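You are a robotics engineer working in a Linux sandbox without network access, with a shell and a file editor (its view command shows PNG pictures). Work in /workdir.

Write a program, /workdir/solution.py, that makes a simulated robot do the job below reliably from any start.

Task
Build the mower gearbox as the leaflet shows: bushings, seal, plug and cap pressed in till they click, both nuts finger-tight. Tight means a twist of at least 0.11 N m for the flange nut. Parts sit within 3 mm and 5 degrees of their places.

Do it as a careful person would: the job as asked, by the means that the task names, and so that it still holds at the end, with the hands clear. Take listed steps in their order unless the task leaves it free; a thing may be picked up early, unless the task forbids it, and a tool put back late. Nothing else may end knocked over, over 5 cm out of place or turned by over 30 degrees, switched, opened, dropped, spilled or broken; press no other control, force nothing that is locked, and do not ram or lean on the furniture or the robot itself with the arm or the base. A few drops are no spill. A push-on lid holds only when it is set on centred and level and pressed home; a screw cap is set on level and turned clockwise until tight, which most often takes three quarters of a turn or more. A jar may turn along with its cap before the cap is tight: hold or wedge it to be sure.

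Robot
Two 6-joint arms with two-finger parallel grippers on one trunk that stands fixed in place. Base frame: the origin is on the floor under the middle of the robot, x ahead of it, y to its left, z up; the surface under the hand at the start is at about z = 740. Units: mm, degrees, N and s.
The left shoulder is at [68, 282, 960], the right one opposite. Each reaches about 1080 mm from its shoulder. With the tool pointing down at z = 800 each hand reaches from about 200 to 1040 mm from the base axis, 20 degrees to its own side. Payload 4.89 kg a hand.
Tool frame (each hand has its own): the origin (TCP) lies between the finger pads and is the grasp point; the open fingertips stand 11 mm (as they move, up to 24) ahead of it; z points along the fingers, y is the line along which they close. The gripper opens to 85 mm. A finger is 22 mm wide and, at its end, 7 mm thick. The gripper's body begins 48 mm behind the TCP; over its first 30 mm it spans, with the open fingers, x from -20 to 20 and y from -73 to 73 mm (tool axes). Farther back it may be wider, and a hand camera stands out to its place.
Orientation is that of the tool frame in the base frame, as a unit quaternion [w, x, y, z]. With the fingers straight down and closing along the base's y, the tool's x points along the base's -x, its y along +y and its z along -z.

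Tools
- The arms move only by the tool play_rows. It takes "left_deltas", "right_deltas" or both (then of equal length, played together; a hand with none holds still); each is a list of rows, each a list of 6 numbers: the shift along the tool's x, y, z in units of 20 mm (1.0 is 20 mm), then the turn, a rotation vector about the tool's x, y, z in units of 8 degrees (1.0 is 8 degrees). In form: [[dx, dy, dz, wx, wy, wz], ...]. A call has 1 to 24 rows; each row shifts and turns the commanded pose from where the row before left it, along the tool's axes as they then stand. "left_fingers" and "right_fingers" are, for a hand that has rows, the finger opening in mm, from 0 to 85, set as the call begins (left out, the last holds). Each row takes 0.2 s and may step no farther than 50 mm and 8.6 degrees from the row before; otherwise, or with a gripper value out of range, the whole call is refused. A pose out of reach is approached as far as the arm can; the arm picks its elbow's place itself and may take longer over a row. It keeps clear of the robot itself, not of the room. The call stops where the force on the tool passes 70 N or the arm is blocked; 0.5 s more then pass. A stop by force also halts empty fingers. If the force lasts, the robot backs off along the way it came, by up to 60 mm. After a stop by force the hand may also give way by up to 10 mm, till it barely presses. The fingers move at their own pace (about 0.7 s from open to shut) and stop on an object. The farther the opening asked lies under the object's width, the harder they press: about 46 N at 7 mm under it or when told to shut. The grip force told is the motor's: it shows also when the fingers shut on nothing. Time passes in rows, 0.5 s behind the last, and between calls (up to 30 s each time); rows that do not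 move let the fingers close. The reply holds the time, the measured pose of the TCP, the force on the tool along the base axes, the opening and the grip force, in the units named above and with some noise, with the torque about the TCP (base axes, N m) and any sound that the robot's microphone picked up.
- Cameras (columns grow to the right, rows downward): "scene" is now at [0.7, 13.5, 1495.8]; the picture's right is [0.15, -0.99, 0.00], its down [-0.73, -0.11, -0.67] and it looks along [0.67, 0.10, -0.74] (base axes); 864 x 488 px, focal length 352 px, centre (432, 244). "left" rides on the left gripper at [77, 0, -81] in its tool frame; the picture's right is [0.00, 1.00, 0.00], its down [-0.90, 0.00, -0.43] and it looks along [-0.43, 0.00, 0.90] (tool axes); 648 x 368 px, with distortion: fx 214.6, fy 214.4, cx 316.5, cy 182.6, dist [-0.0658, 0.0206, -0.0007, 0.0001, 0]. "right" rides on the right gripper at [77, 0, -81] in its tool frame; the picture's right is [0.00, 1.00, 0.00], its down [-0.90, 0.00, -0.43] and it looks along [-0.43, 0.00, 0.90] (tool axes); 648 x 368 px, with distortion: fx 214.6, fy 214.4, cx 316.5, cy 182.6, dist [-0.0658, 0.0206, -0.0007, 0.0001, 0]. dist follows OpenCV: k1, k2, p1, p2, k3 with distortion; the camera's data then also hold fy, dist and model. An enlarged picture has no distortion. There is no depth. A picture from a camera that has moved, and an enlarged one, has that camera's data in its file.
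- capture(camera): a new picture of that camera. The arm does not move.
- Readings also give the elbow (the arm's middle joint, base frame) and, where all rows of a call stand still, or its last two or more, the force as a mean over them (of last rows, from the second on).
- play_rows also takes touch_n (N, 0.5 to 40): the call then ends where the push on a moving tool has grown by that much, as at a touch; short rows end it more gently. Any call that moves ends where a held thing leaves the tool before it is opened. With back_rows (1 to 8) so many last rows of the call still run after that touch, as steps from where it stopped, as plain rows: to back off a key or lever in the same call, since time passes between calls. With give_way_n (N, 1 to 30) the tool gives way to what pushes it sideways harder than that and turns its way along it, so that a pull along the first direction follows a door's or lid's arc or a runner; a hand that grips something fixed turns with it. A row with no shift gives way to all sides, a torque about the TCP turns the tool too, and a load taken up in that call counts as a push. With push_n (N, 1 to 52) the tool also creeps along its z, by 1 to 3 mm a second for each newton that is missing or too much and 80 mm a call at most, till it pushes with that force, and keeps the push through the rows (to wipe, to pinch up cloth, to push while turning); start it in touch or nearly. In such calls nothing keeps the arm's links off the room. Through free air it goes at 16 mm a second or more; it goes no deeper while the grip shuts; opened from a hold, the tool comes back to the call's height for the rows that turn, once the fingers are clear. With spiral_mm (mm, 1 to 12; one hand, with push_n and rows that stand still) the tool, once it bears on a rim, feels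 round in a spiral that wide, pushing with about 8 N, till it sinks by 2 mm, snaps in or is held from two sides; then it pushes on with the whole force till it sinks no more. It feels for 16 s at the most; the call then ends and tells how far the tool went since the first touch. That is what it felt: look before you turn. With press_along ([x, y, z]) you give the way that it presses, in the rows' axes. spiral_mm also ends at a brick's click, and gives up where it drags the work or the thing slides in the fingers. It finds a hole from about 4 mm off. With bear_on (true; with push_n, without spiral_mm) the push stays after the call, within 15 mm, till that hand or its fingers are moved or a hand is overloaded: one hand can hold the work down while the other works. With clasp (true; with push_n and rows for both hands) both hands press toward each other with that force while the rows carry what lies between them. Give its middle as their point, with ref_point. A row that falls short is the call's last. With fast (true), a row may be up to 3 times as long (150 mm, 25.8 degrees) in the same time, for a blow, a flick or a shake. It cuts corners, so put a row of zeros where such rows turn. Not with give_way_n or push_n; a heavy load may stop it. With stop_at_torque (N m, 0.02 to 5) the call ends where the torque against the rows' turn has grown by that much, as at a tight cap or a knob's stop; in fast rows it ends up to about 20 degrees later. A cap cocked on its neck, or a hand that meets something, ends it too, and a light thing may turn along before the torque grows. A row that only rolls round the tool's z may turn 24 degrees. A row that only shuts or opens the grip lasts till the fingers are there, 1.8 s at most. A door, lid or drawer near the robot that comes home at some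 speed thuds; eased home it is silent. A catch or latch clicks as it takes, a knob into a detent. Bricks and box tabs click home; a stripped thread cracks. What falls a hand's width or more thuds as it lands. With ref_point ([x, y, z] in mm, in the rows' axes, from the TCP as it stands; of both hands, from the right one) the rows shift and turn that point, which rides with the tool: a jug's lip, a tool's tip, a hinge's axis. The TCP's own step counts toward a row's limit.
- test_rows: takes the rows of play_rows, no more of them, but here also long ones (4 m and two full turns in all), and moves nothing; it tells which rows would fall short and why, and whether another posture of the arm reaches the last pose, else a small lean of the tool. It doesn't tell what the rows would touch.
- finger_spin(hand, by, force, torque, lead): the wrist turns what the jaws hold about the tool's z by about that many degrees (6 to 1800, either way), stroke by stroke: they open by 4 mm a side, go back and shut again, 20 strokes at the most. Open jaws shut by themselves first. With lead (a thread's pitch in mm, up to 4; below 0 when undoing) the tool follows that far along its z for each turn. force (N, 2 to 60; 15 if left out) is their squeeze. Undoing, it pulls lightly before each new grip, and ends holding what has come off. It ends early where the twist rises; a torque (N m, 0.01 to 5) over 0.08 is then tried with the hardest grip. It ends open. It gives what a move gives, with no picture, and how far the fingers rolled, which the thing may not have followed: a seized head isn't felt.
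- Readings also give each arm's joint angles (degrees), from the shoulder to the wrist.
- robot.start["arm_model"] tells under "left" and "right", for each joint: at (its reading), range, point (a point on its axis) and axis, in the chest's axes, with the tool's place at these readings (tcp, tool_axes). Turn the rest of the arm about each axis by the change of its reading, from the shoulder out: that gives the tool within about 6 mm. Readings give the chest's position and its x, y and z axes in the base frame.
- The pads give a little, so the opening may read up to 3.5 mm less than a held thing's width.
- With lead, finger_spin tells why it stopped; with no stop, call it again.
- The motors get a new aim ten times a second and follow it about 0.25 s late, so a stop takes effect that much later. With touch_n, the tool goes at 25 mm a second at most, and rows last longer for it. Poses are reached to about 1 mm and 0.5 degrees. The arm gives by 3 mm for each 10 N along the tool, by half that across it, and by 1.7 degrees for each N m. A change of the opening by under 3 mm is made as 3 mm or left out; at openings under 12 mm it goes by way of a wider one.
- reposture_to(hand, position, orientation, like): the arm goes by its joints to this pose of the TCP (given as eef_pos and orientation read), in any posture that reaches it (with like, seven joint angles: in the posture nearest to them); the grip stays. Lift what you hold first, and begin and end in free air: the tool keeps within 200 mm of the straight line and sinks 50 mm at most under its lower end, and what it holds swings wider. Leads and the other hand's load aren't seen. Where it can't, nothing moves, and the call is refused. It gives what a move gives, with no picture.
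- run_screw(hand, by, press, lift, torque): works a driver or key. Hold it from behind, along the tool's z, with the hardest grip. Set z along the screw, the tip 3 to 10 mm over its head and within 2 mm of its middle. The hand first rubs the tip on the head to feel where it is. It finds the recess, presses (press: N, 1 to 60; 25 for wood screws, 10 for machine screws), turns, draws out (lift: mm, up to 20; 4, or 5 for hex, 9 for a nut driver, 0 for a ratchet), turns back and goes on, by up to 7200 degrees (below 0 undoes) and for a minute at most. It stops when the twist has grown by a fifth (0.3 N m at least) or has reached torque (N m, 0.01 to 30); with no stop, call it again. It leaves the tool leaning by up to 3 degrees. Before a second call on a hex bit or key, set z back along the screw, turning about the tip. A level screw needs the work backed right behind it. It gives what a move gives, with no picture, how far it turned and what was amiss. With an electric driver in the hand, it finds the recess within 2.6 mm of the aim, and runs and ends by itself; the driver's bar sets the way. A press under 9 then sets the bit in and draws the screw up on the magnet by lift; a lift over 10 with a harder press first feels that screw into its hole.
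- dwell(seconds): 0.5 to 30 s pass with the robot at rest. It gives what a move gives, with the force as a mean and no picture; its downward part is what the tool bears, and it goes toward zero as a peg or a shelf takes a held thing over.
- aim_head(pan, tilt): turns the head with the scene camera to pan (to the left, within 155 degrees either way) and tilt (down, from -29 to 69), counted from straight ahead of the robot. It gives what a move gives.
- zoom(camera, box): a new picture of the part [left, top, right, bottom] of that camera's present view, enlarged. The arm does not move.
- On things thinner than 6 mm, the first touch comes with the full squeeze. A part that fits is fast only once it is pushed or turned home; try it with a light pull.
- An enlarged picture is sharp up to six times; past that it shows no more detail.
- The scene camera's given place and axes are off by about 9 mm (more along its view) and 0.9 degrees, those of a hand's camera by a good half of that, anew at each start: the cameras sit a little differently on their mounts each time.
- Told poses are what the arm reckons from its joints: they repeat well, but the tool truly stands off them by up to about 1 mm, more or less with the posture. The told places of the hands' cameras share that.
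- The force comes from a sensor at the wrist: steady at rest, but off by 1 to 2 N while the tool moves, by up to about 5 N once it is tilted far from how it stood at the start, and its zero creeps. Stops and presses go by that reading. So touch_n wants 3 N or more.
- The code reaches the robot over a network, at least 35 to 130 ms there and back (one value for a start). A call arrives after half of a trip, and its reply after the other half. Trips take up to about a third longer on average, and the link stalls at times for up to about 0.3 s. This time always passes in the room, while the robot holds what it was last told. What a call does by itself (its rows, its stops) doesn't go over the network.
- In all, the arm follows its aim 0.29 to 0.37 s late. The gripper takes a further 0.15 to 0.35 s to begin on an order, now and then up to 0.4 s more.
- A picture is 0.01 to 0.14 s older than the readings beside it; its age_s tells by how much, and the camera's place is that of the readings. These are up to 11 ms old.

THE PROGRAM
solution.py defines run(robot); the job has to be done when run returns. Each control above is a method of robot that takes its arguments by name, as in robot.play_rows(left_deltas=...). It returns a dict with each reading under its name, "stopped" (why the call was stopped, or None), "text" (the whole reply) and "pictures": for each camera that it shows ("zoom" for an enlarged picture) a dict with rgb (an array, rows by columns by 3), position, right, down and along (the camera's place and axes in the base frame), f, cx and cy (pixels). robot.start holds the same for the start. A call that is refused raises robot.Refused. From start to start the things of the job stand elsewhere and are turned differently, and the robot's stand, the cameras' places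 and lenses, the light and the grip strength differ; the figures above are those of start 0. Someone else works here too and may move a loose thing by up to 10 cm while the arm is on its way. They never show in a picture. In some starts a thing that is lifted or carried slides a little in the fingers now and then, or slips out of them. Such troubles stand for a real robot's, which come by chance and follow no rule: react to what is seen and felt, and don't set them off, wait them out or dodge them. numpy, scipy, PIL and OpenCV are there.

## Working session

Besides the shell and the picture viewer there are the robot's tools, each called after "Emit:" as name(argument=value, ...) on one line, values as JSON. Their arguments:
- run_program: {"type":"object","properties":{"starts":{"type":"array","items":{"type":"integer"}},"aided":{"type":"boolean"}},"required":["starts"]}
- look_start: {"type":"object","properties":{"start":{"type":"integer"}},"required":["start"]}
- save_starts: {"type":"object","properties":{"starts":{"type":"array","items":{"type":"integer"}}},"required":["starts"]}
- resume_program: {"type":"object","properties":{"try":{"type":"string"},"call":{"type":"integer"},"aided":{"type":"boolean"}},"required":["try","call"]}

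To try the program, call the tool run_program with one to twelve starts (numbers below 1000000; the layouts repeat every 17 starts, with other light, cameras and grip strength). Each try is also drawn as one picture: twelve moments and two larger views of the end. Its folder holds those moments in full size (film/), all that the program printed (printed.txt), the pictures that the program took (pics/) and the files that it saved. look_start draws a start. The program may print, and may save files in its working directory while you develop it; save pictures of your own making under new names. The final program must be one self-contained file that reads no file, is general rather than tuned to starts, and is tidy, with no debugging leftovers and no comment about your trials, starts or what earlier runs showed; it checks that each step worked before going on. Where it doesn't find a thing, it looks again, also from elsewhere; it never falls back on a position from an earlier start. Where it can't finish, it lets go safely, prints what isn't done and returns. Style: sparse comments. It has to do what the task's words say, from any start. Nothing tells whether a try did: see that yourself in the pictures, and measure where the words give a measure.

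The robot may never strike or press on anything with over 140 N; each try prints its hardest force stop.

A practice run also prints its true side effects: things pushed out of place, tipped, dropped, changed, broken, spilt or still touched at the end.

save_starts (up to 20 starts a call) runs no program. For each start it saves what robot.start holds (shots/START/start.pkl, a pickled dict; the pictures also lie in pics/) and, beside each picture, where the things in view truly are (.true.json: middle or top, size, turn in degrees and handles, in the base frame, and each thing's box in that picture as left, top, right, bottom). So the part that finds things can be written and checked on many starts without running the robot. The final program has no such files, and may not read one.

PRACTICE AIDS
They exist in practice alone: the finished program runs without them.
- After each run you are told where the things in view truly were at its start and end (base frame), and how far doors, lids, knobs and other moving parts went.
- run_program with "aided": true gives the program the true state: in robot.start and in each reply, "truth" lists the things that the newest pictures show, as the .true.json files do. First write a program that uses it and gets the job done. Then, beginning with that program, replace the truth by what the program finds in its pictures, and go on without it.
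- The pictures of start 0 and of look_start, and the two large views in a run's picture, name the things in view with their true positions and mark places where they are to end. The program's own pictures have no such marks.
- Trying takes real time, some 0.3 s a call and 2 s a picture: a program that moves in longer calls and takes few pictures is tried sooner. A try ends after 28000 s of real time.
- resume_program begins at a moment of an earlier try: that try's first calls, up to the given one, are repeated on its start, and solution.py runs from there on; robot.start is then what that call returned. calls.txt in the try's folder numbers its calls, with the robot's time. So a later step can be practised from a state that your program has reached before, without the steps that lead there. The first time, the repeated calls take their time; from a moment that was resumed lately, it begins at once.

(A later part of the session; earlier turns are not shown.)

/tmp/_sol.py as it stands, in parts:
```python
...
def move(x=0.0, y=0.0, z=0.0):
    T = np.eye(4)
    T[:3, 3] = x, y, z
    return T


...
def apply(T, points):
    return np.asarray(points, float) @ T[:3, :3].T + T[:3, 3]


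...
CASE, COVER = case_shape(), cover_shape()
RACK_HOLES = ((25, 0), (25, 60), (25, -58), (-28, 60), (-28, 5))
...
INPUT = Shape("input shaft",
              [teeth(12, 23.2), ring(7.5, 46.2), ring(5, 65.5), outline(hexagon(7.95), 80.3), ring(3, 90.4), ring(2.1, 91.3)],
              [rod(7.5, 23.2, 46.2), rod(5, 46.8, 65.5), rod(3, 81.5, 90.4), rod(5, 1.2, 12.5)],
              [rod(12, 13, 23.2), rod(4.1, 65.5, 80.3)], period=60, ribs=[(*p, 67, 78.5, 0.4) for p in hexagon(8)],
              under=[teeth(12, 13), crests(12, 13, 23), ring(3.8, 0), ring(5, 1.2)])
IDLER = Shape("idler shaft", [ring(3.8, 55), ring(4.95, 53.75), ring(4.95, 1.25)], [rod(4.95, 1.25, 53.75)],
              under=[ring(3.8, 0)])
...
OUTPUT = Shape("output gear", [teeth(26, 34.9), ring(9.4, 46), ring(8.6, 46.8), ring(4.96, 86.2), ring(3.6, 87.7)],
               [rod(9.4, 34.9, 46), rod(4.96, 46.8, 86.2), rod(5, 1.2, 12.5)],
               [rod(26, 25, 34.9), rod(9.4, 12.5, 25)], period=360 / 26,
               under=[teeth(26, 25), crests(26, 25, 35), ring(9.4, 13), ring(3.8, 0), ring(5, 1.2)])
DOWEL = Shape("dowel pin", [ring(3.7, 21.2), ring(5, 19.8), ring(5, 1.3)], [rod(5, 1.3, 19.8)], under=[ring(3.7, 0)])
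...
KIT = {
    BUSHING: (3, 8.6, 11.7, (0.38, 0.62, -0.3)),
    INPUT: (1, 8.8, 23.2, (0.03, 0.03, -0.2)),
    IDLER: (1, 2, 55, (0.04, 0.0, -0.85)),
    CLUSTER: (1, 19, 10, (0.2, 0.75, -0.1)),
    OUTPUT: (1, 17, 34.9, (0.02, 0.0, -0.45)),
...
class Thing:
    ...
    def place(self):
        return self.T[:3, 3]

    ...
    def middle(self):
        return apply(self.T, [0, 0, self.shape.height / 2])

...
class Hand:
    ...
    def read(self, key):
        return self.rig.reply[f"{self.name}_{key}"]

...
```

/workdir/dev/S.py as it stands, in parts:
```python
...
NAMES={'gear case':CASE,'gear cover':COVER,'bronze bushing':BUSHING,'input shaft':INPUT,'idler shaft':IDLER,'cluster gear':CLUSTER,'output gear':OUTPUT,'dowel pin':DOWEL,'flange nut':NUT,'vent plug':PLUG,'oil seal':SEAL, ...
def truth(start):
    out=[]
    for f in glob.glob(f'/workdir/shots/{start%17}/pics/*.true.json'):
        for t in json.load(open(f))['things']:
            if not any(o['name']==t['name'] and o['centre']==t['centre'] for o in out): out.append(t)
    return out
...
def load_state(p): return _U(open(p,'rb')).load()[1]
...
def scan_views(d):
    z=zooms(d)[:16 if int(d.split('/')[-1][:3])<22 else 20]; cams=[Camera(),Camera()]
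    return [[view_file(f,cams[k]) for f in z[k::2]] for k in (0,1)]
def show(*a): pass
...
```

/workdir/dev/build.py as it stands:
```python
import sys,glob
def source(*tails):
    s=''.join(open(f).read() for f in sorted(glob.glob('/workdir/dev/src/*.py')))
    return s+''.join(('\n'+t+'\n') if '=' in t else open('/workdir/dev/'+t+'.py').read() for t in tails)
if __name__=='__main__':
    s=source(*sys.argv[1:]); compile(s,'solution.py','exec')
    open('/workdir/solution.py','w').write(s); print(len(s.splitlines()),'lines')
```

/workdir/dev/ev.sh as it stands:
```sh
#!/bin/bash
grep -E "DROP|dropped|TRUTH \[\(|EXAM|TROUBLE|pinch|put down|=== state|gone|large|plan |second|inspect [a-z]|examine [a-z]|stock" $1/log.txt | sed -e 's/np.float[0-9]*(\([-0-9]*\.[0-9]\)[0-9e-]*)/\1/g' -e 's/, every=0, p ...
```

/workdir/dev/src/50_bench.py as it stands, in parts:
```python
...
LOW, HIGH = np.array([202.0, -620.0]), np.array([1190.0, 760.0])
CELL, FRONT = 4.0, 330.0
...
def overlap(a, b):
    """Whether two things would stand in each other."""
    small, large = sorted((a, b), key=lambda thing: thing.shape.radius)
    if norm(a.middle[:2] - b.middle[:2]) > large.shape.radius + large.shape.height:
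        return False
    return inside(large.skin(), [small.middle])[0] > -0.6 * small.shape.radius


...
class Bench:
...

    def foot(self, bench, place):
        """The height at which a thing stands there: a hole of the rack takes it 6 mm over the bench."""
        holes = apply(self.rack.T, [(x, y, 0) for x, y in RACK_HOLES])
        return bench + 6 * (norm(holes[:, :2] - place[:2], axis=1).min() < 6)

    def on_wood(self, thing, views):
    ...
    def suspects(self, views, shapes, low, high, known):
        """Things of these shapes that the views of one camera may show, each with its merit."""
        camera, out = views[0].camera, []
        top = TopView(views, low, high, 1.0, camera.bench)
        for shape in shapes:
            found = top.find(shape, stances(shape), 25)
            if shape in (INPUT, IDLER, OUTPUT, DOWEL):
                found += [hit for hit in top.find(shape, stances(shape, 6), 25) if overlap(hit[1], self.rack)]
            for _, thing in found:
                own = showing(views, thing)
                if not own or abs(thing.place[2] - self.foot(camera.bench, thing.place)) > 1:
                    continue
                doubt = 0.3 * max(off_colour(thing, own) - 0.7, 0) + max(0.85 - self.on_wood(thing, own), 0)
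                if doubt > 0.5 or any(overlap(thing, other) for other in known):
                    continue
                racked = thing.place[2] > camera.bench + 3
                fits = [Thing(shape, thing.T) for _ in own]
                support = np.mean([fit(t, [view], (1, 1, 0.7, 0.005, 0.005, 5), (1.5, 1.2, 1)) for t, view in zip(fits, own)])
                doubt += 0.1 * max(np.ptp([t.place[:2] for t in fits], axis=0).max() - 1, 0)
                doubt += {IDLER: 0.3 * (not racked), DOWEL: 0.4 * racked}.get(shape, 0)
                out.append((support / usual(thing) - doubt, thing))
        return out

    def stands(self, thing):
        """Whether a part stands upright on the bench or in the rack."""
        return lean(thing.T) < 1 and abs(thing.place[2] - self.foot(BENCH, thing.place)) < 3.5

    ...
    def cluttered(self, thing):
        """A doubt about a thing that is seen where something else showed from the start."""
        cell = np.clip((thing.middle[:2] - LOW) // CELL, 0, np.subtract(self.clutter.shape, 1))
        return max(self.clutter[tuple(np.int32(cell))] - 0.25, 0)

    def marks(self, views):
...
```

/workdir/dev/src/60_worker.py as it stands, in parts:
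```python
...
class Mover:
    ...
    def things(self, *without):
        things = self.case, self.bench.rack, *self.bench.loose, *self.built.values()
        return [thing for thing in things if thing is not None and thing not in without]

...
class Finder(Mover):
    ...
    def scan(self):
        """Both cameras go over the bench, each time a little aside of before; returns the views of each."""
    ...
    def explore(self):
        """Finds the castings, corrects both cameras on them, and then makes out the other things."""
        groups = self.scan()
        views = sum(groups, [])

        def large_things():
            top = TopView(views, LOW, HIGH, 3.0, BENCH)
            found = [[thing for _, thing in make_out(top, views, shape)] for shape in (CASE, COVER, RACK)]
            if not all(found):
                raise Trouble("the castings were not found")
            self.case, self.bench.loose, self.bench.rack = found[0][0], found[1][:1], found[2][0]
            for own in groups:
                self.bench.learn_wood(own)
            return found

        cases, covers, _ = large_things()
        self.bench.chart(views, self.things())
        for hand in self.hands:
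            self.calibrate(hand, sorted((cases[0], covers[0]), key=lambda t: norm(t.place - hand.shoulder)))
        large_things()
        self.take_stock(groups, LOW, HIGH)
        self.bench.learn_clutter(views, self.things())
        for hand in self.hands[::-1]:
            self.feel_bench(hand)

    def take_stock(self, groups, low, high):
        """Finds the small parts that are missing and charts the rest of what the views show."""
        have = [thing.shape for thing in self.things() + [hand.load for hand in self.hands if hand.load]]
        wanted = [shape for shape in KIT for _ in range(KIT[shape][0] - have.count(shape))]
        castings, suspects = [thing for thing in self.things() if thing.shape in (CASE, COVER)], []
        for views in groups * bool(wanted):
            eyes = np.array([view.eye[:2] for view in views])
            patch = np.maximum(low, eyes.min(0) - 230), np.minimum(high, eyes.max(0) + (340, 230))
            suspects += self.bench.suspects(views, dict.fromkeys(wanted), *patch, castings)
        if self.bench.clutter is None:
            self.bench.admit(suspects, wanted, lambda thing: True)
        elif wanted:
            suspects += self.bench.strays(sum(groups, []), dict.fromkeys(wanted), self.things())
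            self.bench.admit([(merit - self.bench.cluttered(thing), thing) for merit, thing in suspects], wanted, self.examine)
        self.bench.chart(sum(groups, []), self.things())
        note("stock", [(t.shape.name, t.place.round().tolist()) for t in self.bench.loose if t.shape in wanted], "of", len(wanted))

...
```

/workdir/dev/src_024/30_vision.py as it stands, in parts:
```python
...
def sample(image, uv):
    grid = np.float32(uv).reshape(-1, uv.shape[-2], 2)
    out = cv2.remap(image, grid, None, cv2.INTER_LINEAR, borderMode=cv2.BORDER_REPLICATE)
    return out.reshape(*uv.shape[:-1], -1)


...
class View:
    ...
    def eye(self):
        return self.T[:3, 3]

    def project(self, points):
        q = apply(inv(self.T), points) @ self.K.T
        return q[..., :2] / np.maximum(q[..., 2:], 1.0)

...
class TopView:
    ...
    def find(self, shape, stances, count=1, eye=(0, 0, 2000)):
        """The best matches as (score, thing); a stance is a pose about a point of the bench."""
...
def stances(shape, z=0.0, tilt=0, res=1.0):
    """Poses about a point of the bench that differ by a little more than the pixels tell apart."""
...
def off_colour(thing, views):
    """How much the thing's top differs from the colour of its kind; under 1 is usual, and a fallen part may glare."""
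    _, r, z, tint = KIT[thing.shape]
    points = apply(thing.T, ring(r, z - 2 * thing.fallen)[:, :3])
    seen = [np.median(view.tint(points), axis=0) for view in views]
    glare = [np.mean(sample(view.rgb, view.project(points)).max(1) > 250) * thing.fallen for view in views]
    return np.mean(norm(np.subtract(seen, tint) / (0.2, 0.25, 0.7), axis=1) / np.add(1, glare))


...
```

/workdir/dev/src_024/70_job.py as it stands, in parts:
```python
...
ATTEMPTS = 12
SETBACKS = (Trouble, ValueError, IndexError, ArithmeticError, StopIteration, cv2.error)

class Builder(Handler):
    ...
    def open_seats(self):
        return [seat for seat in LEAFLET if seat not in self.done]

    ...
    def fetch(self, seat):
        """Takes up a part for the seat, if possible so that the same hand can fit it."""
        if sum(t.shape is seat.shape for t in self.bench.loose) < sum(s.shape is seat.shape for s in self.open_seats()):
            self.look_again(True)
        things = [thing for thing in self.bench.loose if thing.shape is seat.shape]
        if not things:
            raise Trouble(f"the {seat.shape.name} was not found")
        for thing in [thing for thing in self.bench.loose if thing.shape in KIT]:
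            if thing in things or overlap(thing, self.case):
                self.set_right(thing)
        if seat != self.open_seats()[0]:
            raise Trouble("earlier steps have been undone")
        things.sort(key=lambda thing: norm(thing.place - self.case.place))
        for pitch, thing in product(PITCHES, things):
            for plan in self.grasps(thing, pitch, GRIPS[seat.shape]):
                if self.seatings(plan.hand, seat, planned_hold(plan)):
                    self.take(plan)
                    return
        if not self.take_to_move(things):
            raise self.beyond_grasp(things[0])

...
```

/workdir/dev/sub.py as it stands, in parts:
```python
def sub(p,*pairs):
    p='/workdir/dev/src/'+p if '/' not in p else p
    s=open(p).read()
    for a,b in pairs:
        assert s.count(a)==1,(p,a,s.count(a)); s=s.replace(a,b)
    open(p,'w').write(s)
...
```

View /tmp/a.png

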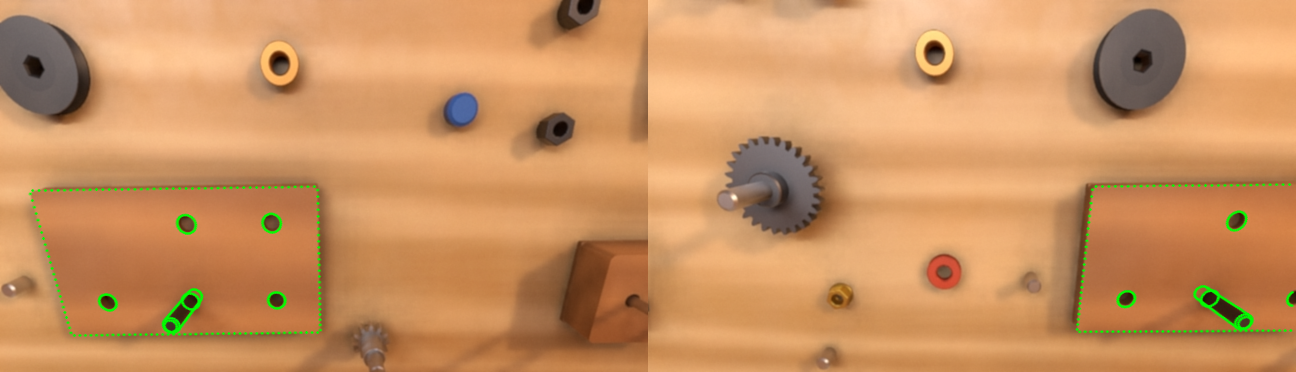

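```bash
cd /workdir/dev && python3 - <<'E'
exec(open('/workdir/dev/sub.py').read())
sub('50_bench.py',
('''            found = top.find(shape, stances(shape), 25)
            if shape in (INPUT, IDLER, OUTPUT, DOWEL):
                found += [hit for hit in top.find(shape, stances(shape, 6), 25) if overlap(hit[1], self.rack)]
            for _, thing in found:
''','''            found = [thing for _, thing in top.find(shape, stances(shape), 25)]
            if shape in (INPUT, IDLER, OUTPUT, DOWEL):
                found += [thing for _, thing in top.find(shape, stances(shape, 6), 25) if overlap(thing, self.rack)]
                found += [Thing(shape, move(x, y, camera.bench + 6)) for x, y in self.holes()]
            for thing in found:
'''),
('''    def foot(self, bench, place):
        """The height at which a thing stands there: a hole of the rack takes it 6 mm over the bench."""
        holes = apply(self.rack.T, [(x, y, 0) for x, y in RACK_HOLES])
        return bench + 6 * (norm(holes[:, :2] - place[:2], axis=1).min() < 6)
''','''    def holes(self):
        return apply(self.rack.T, [(x, y, 0) for x, y in RACK_HOLES])[:, :2]

    def foot(self, bench, place):
        """The height at which a thing stands there: a hole of the rack takes it 6 mm over the bench."""
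        return bench + 6 * (norm(self.holes() - place[:2], axis=1).min() < 6)
'''),
('''        cell = np.clip((thing.middle[:2] - LOW) // CELL, 0, np.subtract(self.clutter.shape, 1))
        return max(self.clutter[tuple(np.int32(cell))] - 0.25, 0)
''','''        cell = np.clip((thing.middle[:2] - LOW) // CELL, 0, np.subtract(self.clutter.shape, 1))
        return np.clip(self.clutter[tuple(np.int32(cell))] - 0.25, 0, 0.3 if self.stands(thing) else 1)
'''))
sub('30_vision.py',('''under 1 is usual, and a fallen part may glare."""''','''under 1 is usual, and it may glare."""'''),
('''    glare = [np.mean(sample(view.rgb, view.project(points)).max(1) > 250) * thing.fallen for view in views]
''','''    glare = [np.mean(sample(view.rgb, view.project(points)).max(1) > 250) for view in views]
'''))
sub('60_worker.py',('''        self.take_stock(groups, LOW, HIGH)
        self.bench.learn_clutter''','''        self.take_stock(groups, LOW, HIGH)
        for _ in range(2):
            if self.missing():
                self.take_stock(self.scan(), LOW, HIGH)
        self.bench.learn_clutter'''),
('''    def take_stock(self, groups, low, high):
        """Finds the small parts that are missing and charts the rest of what the views show."""
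        have = [thing.shape for thing in self.things() + [hand.load for hand in self.hands if hand.load]]
        wanted = [shape for shape in KIT for _ in range(KIT[shape][0] - have.count(shape))]
        castings, suspects = [thing for thing in self.things() if thing.shape in (CASE, COVER)], []
''','''    def missing(self):
        have = [thing.shape for thing in self.things() + [hand.load for hand in self.hands if hand.load]]
        return [shape for shape in KIT for _ in range(KIT[shape][0] - have.count(shape))]

    def take_stock(self, groups, low, high):
        """Finds the small parts that are missing and charts the rest of what the views show."""
        wanted, suspects = self.missing(), []
        castings = [thing for thing in self.things() if thing.shape in (CASE, COVER)]
'''))
sub('70_job.py',('''        if sum(t.shape is seat.shape for t in self.bench.loose) < sum(s.shape is seat.shape for s in self.open_seats()):
''','''        if seat.shape in self.missing():
'''))
E
cat > /tmp/r7.py <<'E'
exec(open('/tmp/r2.py').read().split("if __name__")[0])
for d in sorted(glob.glob('/workdir/runs/02[34]_start*'))[int(sys.argv[1])::2]:
    job=load_state(d+'/state_-1.pkl'); s=int(d.split('start')[1]); G=scan_views(d)
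    real=[(NAMES[t['name']],np.array(t['centre'][:2])) for t in truth(s) if t['name'] in NAMES and NAMES[t['name']] in KIT]
    real+=[(t.shape,t.place[:2]) for t in job.bench.loose if t.shape in KIT and not any(sh is t.shape and norm(p-t.place[:2])<6 for sh,p in real)]
    for g,h in zip(G,job.hands):
        for v in g: v.camera=h.camera
    out=[]; castings=[t for t in job.things() if t.shape in (CASE,COVER)]
    for g in G:
        eyes=np.array([v.eye[:2] for v in g]); patch=np.maximum(LOW,eyes.min(0)-230),np.minimum(HIGH,eyes.max(0)+(340,230))
        out+=job.bench.suspects(g,KIT,*patch,castings)
    good=sorted((max([m for m,t in out if t.shape is sh and norm(t.place[:2]-p)<5],default=-1),sh.name) for sh,p in real)
    bad=sorted(((m,t.shape.name,t.place[:2].round().tolist(),min((norm(t.place[:2]-p),sh.name) for sh,p in real)) for m,t in out if not any(t.shape is sh and norm(t.place[:2]-p)<8 for sh,p in real)),reverse=True)
    print(s,len(real),' '.join('%s %.2f'%(n[:6],m) for m,n in good[:3]),'| false',' '.join('%s %.2f%s'%(n[:6],m,'@'+near[1][:4] if near[0]<20 else p) for m,n,p,near in bad[:3]),flush=True)
E
(python3 /tmp/r7.py 0 > /tmp/o0 2>&1 & python3 /tmp/r7.py 1 > /tmp/o1 2>&1; wait); cat /tmp/o0 /tmp/o1 | cut -c1-200
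```

```text
63 15 output 0.79 dowel  0.80 bushin 0.80 | false bushin 0.83@flan flange 0.64@bush oil se 0.61@bush
65 15 idler  0.80 dowel  0.83 dowel  0.90 | false dowel  0.95@bush dowel  0.91@flan bushin 0.73@flan
67 15 cluste 0.64 dowel  0.84 output 0.86 | false idler  0.83[774.0, 207.0] dowel  0.80[610.0, 500.0] dowel  0.77@bush
69 15 dowel  0.76 idler  0.78 output 0.87 | false dowel  0.79@bush bushin 0.70@flan bushin 0.64@flan
71 15 idler  0.66 cluste 0.67 dowel  0.77 | false bushin 0.79@flan bushin 0.69@flan oil se 0.63@bush
73 15 bushin 0.76 cluste 0.83 idler  0.93 | false bushin 0.64[659.0, 502.0] dowel  0.62[749.0, 165.0] bushin 0.58@flan
77 15 cluste 0.68 input  0.83 idler  0.86 | false dowel  1.20@bush dowel  0.77[620.0, 450.0] flange 0.74@bush
79 15 output 0.80 cluste 0.81 bushin 0.87 | false dowel  1.02@bush idler  0.77[773.0, 206.0] dowel  0.75[833.0, 139.0]
81 15 cluste 0.74 idler  0.81 output 0.84 | false dowel  0.90@flan dowel  0.86[621.0, 2.0] bushin 0.80@flan
83 15 cluste 0.51 output 0.86 input  0.89 | false bushin 0.80[664.0, 464.0] bushin 0.76[665.0, 521.0] dowel  0.74@bush
85 15 cluste 0.74 input  0.74 idler  0.79 | false dowel  0.75@bush push c 0.75@vent bushin 0.65@flan
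87 15 cluste 0.67 flange 0.74 output 0.86 | false vent p 0.60@dowe push c 0.59@vent bushin 0.59[717.0, 513.0]
64 15 cluste 0.75 output 0.81 idler  0.82 | false dowel  0.91@flan dowel  0.86[623.0, 55.0] push c 0.78@vent
66 15 cluste 0.62 input  0.81 output 0.86 | false dowel  0.76@bush bushin 0.68[664.0, 465.0] idler  0.65[771.0, 174.0]
68 15 input  0.66 flange 0.67 idler  0.80 | false flange 0.66@bush dowel  0.63@vent dowel  0.61@bush
70 15 cluste 0.61 idler  0.82 flange 0.86 | false push c 0.80@vent dowel  0.73[729.0, 663.0] flange 0.60@bush
72 15 flange 0.87 flange 0.93 cluste 0.93 | false dowel  1.15@bush dowel  1.00@flan vent p 0.74@dowe
76 15 idler  0.78 input  0.80 dowel  0.85 | false flange 0.60@bush bushin 0.57@oil  idler  0.56@bush
78 16 bushin 0.62 cluste 0.76 bushin 0.85 | false push c 0.84@vent bushin 0.81@flan dowel  0.73[997.0, 96.0]
80 15 cluste 0.79 idler  0.83 dowel  0.84 | false bushin 0.85@flan bushin 0.69@flan bushin 0.66[767.0, 562.0]
82 15 cluste 0.62 idler  0.88 flange 0.89 | false dowel  0.91@bush dowel  0.83@flan bushin 0.69@flan
84 15 cluste 0.66 output 0.90 dowel  0.92 | false idler  0.86[776.0, 206.0] idler  0.77[774.0, 206.0] bushin 0.69[617.0, 563.0]
86 15 input  0.48 dowel  0.65 output 0.78 | false dowel  0.74@bush bushin 0.70@flan flange 0.62@bush
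88 15 cluste 0.56 idler  0.66 dowel  0.77 | false bushin 0.85@flan bushin 0.67@flan bushin 0.66@flan
```

```bash
cd /workdir/dev && python3 - <<'E'
exec(open('/workdir/dev/sub.py').read())
sub('50_bench.py',
('''                doubt += {IDLER: 0.3 * (not racked), DOWEL: 0.4 * racked}.get(shape, 0)
''','''                end_on = all(norm(view.eye[:2] - thing.place[:2]) < 60 for view in own)
                doubt += {IDLER: 0.3 * (end_on or not racked), DOWEL: 0.4 * racked}.get(shape, 0)
'''))
sub('70_job.py',('SETBACKS = (Trouble, ValueError, IndexError, ArithmeticError, StopIteration, cv2.error)','SETBACKS = (Trouble, ValueError, TypeError, LookupError, ArithmeticError, StopIteration, cv2.error)'))
E
sed -e "s/for d in sorted(glob.glob('\/workdir\/runs\/02\[34\]_start\*'))/for d in [glob.glob(f'\/workdir\/runs\/02[34]_start{s}')[0] for s in (67,79,84,71,88,66)]/" /tmp/r7.py > /tmp/r8.py; (python3 /tmp/r8.py 0 > /tmp/o0 2>&1 & python3 /tmp/r8.py 1 > /tmp/o1 2>&1; wait); cat /tmp/o0 /tmp/o1 | cut -c1-200; cat dry.py | head -80
```

```text
67 15 cluste 0.64 dowel  0.84 output 0.86 | false dowel  0.80[610.0, 500.0] dowel  0.77@bush bushin 0.71[616.0, 564.0]
84 15 cluste 0.66 output 0.90 dowel  0.92 | false bushin 0.69[617.0, 563.0] dowel  0.64[610.0, 500.0] bushin 0.62@flan
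88 15 cluste 0.56 idler  0.66 dowel  0.77 | false bushin 0.85@flan bushin 0.67@flan bushin 0.66@flan
79 15 output 0.80 cluste 0.81 bushin 0.87 | false dowel  1.02@bush dowel  0.75[833.0, 139.0] dowel  0.73[609.0, 499.0]
71 15 idler  0.66 cluste 0.67 dowel  0.77 | false bushin 0.79@flan bushin 0.69@flan oil se 0.63@bush
66 15 cluste 0.62 input  0.81 output 0.86 | false dowel  0.76@bush bushin 0.68[664.0, 465.0] bushin 0.65@flan
"""Dry run of the planner: no pictures, no physics."""
exec(open('/workdir/dev/S.py').read())
import os
VERB=False; LOGS=[]
def note(*a):
    LOGS.append(a)
    if VERB: print('     ',*[round(x,1) if isinstance(x,float) else x for x in a])
class Fake:
    class Refused(Exception): pass
    def __init__(s,n):
        s.start=pickle.load(open(f'/workdir/shots/{n}/start.pkl','rb')); s.t=0; s.obj={}; s.calls=0; s.state=dict(s.start); s.job=None; s.worst=[]; s.pics=0
    def pose(s,h):
        T=move(*s.state[h+'_eef_pos']); T[:3,:3]=Rotation.from_quat(np.roll(s.state[h+'_orientation'],-1)).as_matrix(); return T
    def set(s,h,T): s.state[h+'_eef_pos']=T[:3,3].tolist(); s.state[h+'_orientation']=np.roll(Rotation.from_matrix(T[:3,:3]).as_quat(),1).tolist()
    def reply(s,stopped=None): s.calls+=1; s.t+=.62; return dict(s.state,text='heard: snap',stopped=stopped)
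    def play_rows(s,**k):
        for hand in s.job.hands:
            h=hand.name
            if h+'_fingers' in k:
                w=k[h+'_fingers']; o=s.obj.get(h,0)
                if w>o+1: s.obj[h]=o=0
                s.state[h+'_gripper_width']=max(w,o)
            T=s.pose(h)
            for r in k.get(h+'_deltas',[]):
                v=np.array(r)*[20,20,20,8,8,8]; assert norm(v[:3])<=50 and norm(v[3:])<=8.6,v
                T=T@screw(v)
                if norm(v)>0: s.watch(hand,T)
            s.set(h,T)
        s.t+=.2*max(len(k.get(h+'_deltas',[])) for h in('left','right'))
        return s.reply()
    def watch(s,hand,T):
        job=s.job; p=T[:3,3]
        if hand.stretch(T)>812 or hand.stretch(T)<230 or abs(hand.roll(T))>172: s.worst.append(('reach',round(hand.stretch(T)),round(hand.roll(T)),s.tag))
        if job.case is None: return
        others=[t for t in job.things(hand.load,*job.near)]
        cloud=np.vstack([s.leaflet]+[t.skin() for t in others if norm(t.place[:2]-p[:2])<330])
        c=clearance(T,s.state[hand.name+'_gripper_width'],cloud)
        if c<0.4: s.worst.append(('hit',round(c,1),s.tag,p.round().tolist()))
        if hand.load:
            L=T@hand.hold; q=apply(inv(L),cloud); sh=hand.load.shape
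            if sh in KIT and norm(L[:2,3]-job.case.place[:2])>95 and ((norm(q[:,:2],axis=1)<sh.radius+2)&(q[:,2]>-3)&(q[:,2]<sh.height)).any(): s.worst.append(('load',s.tag,p.round().tolist()))
    def finger_spin(s,hand,**k): T=s.pose(hand); s.set(hand,above(T,-2)); s.t+=150; return s.reply('torque asked')
class NoView:
    blockers=[]
class Dry(Builder):
    near=()
    def inspect(s,hand,thing,yaw,fingers=None):
        s.look_at(hand,apply(thing.T,(0,0,min(thing.shape.height,50))),yaw,235,0,6*(thing.shape not in KIT),fingers); s.rig.robot.obj[hand.name]=0
    def measure_gearbox(s,hand): pass
    def measure_load(s,hand): pass
    def take(s,plan):
        s.near=(plan.thing,); s.want=plan.grip.width; super().take(plan); s.want=0; s.near=()
    def put_down(s,hand): s.near=(hand.load,); super().put_down(hand); s.near=()
    def insert(s,hand,seat): s.near=(hand.load,); super().insert(hand,seat)
    def look_again(s,e): note('look again'); s.doubt=None
_grip=Hand.grip
def grip(h,o):
    job=h.rig.robot.job
    if getattr(job,'want',0) and o<job.want: h.rig.robot.obj[h.name]=job.want
    _grip(h,o)
Hand.grip=grip
def lower(h,goal,force,beyond=6,step=3): h.rig.play({h:h.rows([(goal,step),None,None])}); h.rig.robot.t+=.6; return 0.
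Hand.lower=lower
def snap(h,*a): h.rig.robot.t+=.3; h.rig.robot.pics+=1; return NoView()
Hand.snap=snap
def fit(*a,**k): return 1
def fit_best(*a,**k): return 1
def phases(t): return []
def world(n,job):
    B=job.bench; tr=truth(n); byname={s.name:s for s in (CASE,COVER,*KIT)}
    idler=[t for t in tr if t['name']=='idler shaft'][0]['centre']
    leaf=np.array([(idler[0]+105+s*.5,idler[1]+y,740+s*.866) for s in range(0,298,8) for y in range(-105,106,8)])
    job.rig.robot.leaflet=leaf
    if os.path.exists(f'/tmp/bench{n}.pkl'):
        cT,loose,rT,B.covered,B.wood,B.sure,B.strangers=pickle.load(open(f'/tmp/bench{n}.pkl','rb'))
        job.case=Thing(CASE,cT); B.loose=[Thing(byname[a],T) for a,T in loose]; B.rack=Thing(RACK,rT)
        if n==10:
            [t for t in B.loose if t.shape is INPUT][0].T=move(1060,240,740)
            B.strangers=B.strangers[norm(B.strangers[:,:2]-(1060,240),axis=1)>1]
    else:
```

```bash
cd /workdir/dev; grep "=== state" ../runs/024_start79/log.txt; python3 build.py devhooks tail_run tail_inject tail_nasty "CHANCE=0; LAST=2; SCRIPT={11:(1,)}; RESUME=('/workdir/runs/024_start79/state_1.pkl',1); layout=lambda r: 11"
```

```text
=== state -1 at call 63
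=== state 0 at call 65
=== state 1 at call 85
2358 lines
```

Emit:
resume_program(try="024_start79", call=85, aided=true)

```text
start 79: the program ran to its end; ended at 446 s after 93 calls; force stops 0; side effects: none; picture: runs/025_start79/film.png
truly, at the start (base frame, mm): gear case middle [527.0, 94.0, 775.0], turned -69.0 degrees; input shaft middle [817.0, 90.0, 786.0], turned 171.0 degrees; idler shaft middle [775.0, 265.0, 773.0], turned -90.0 degrees; cluster gear middle [470.0, -231.0, 756.0], turned -22.0 degrees; output gear middle [685.0, 50.0, 784.0], turned -129.0 degrees; dowel pin middle [775.0, 105.0, 750.0], turned -24.0 degrees; dowel pin middle [535.0, 249.0, 750.0], turned 114.0 degrees; gear cover middle [698.0, -168.0, 762.0], turned -5.0 degrees; drive pulley middle [517.0, 311.0, 747.0], turned 115.0 degrees; bronze bushing middle [648.0, 182.0, 746.0], turned 1.0 degrees; bronze bushing middle [579.0, 432.0, 746.0], turned 151.0 degrees; bronze bushing middle [625.0, 233.0, 746.0], turned -157.0 degrees; flange nut middle [479.0, -157.0, 746.0], turned 51.0 degrees; flange nut middle [595.0, -261.0, 746.0], turned -152.0 degrees; oil seal middle [824.0, -4.0, 744.0], turned 15.0 degrees; vent plug middle [825.0, -120.0, 749.0], turned -145.0 degrees
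truly, at the end (base frame, mm): gear case middle [528.0, 93.0, 775.0], turned -69.0 degrees; input shaft middle [817.0, 90.0, 786.0], turned 171.0 degrees; idler shaft middle [775.0, 265.0, 773.0], turned -90.0 degrees; cluster gear middle [470.0, -231.0, 756.0], turned -22.0 degrees; output gear middle [685.0, 50.0, 784.0], turned -129.0 degrees; dowel pin middle [775.0, 105.0, 750.0], turned -24.0 degrees; dowel pin middle [535.0, 249.0, 750.0], turned 114.0 degrees; gear cover middle [698.0, -168.0, 762.0], turned -5.0 degrees; drive pulley middle [517.0, 311.0, 747.0], turned 115.0 degrees; bronze bushing middle [512.0, 136.0, 750.0], turned -53.0 degrees; bronze bushing middle [579.0, 432.0, 746.0], turned 151.0 degrees; bronze bushing middle [525.0, 100.0, 750.0], turned 127.0 degrees; flange nut middle [479.0, -157.0, 746.0], turned 51.0 degrees; flange nut middle [595.0, -261.0, 746.0], turned -152.0 degrees; oil seal middle [824.0, -4.0, 744.0], turned 15.0 degrees; vent plug middle [825.0, -120.0, 749.0], turned -145.0 degrees
```

```bash
cd /workdir/runs; grep -E "DROP|dropped|EXAM|TROUBLE|pinch|put down|gripped|rake|push_n|press" 025_start79/log.txt | sed -e 's/np.float[0-9]*(\([-0-9]*\.[0-9]\)[0-9e-]*)/\1/g' -e 's/, every=0, phase=0//; s/, squeeze=10//' | cut -c1-170
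```

```text
      gripped 21.80 35.00 [-0.5, -0.2, 0.5] [ 0.56 -0.33 -0.41  0.   -0.34  0.11]
DROP nasty bushing at [527.4   37.69 840.96] in case [ 51.5 -20.5  24. ]
      TROUBLE injected slip 
      dropped bushing [527.4   37.69 835.11]
EXAM bushing True lean=0 [527.37  38.48 758.52] true=[([527.0, 39.0, 758.0], 0)]
      rake bushing [-14.07  37.44   0.  ] 0 0 3.33
#109 t=258.7 r=275  push_n=5 left=20 [513.4, 75.5, 777.9] F[-0.4, -0.1, -0.7] w0.0 
EXAM bushing True lean=67 [520.63  51.82 762.04] true=[([521.0, 52.0, 761.0], 67)]
      rake bushing [21.86 -9.91 -0.  ] 0 0 3.32
#118 t=292.9 r=385  push_n=5 left=12 [542.5, 43.2, 794.2] F[-0.2, -0.2, 0.2] w0.0 
EXAM bushing True lean=0 [529.07  42.24 759.  ] true=[([529.0, 42.0, 758.0], 0)]
      rake bushing [-8.44 22.47  0.  ] 0 0 3.13
#126 t=327.0 r=525  push_n=5 left=12 [520.9, 63.5, 787.8] F[-0.7, -1.9, 4.1] w0.0 
EXAM bushing True lean=0 [528.88  45.4  758.52] true=[([529.0, 45.0, 758.0], 0)]
      rake bushing [15.92  1.56  0.  ] -135 0 3.12
#136 t=368.1 r=680  push_n=5 left=9 [546.5, 46.4, 788.0] F[-0.7, -1.7, 6.5] w0.0 
EXAM bushing True lean=0 [533.32  45.4  758.82] true=[([533.0, 45.0, 758.0], 0)]
      pinch bushing left -0.79 8.00 Grip(tip=9.5, width=21.9, x=0.3, y=0.9) 28.99 0.08
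      gripped 21.10 34.40 [-0.5, -0.5, -0.4] [-0.12 -0.17 -0.24 -0.01  0.04  0.11]
      put down bushing [442.   28.  740.6] 0.02 7.96
EXAM bushing True lean=0 [442.04  28.37 746.29] true=[([442.0, 28.0, 746.0], 0)]
      gripped 21.10 32.70 [-0.8, -0.1, 0.4] [-0.87 -0.31  0.08 -0.2  -0.3  -0.2 ]
      TROUBLE a move ended early: stopped in row 4 (left hand): the held thing left the tool; the commanded pose is now the measured one 
      dropped bushing [525.29  99.95 756.54]
#177 t=444.4 r=964  push_n=50 left=12 [525.7, 99.9, 780.1] F[-13.4, 6.7, 49.8] w0.0 heard: snap
      press bushing 0.10 True
```

```bash
cd /workdir/dev; rm -rf src_024; cp -r src src_026; python3 build.py devhooks tail_run tail_inject tail_nasty "CHANCE=0.2; MOST=4; WEIGHT={NUT:2.5,CAP:4,PULLEY:4,SEAL:3,PLUG:2,BUSHING:0.25,DOWEL:0.5,INPUT:0.6,IDLER:0.5,OUTPUT:0.6,CLUSTER:1,COVER:0.8}; SCRIPT={12:(7,),13:(8,),15:(10,),16:(15,),0:(14,),1:(13,)}"
```

```text
2358 lines
```

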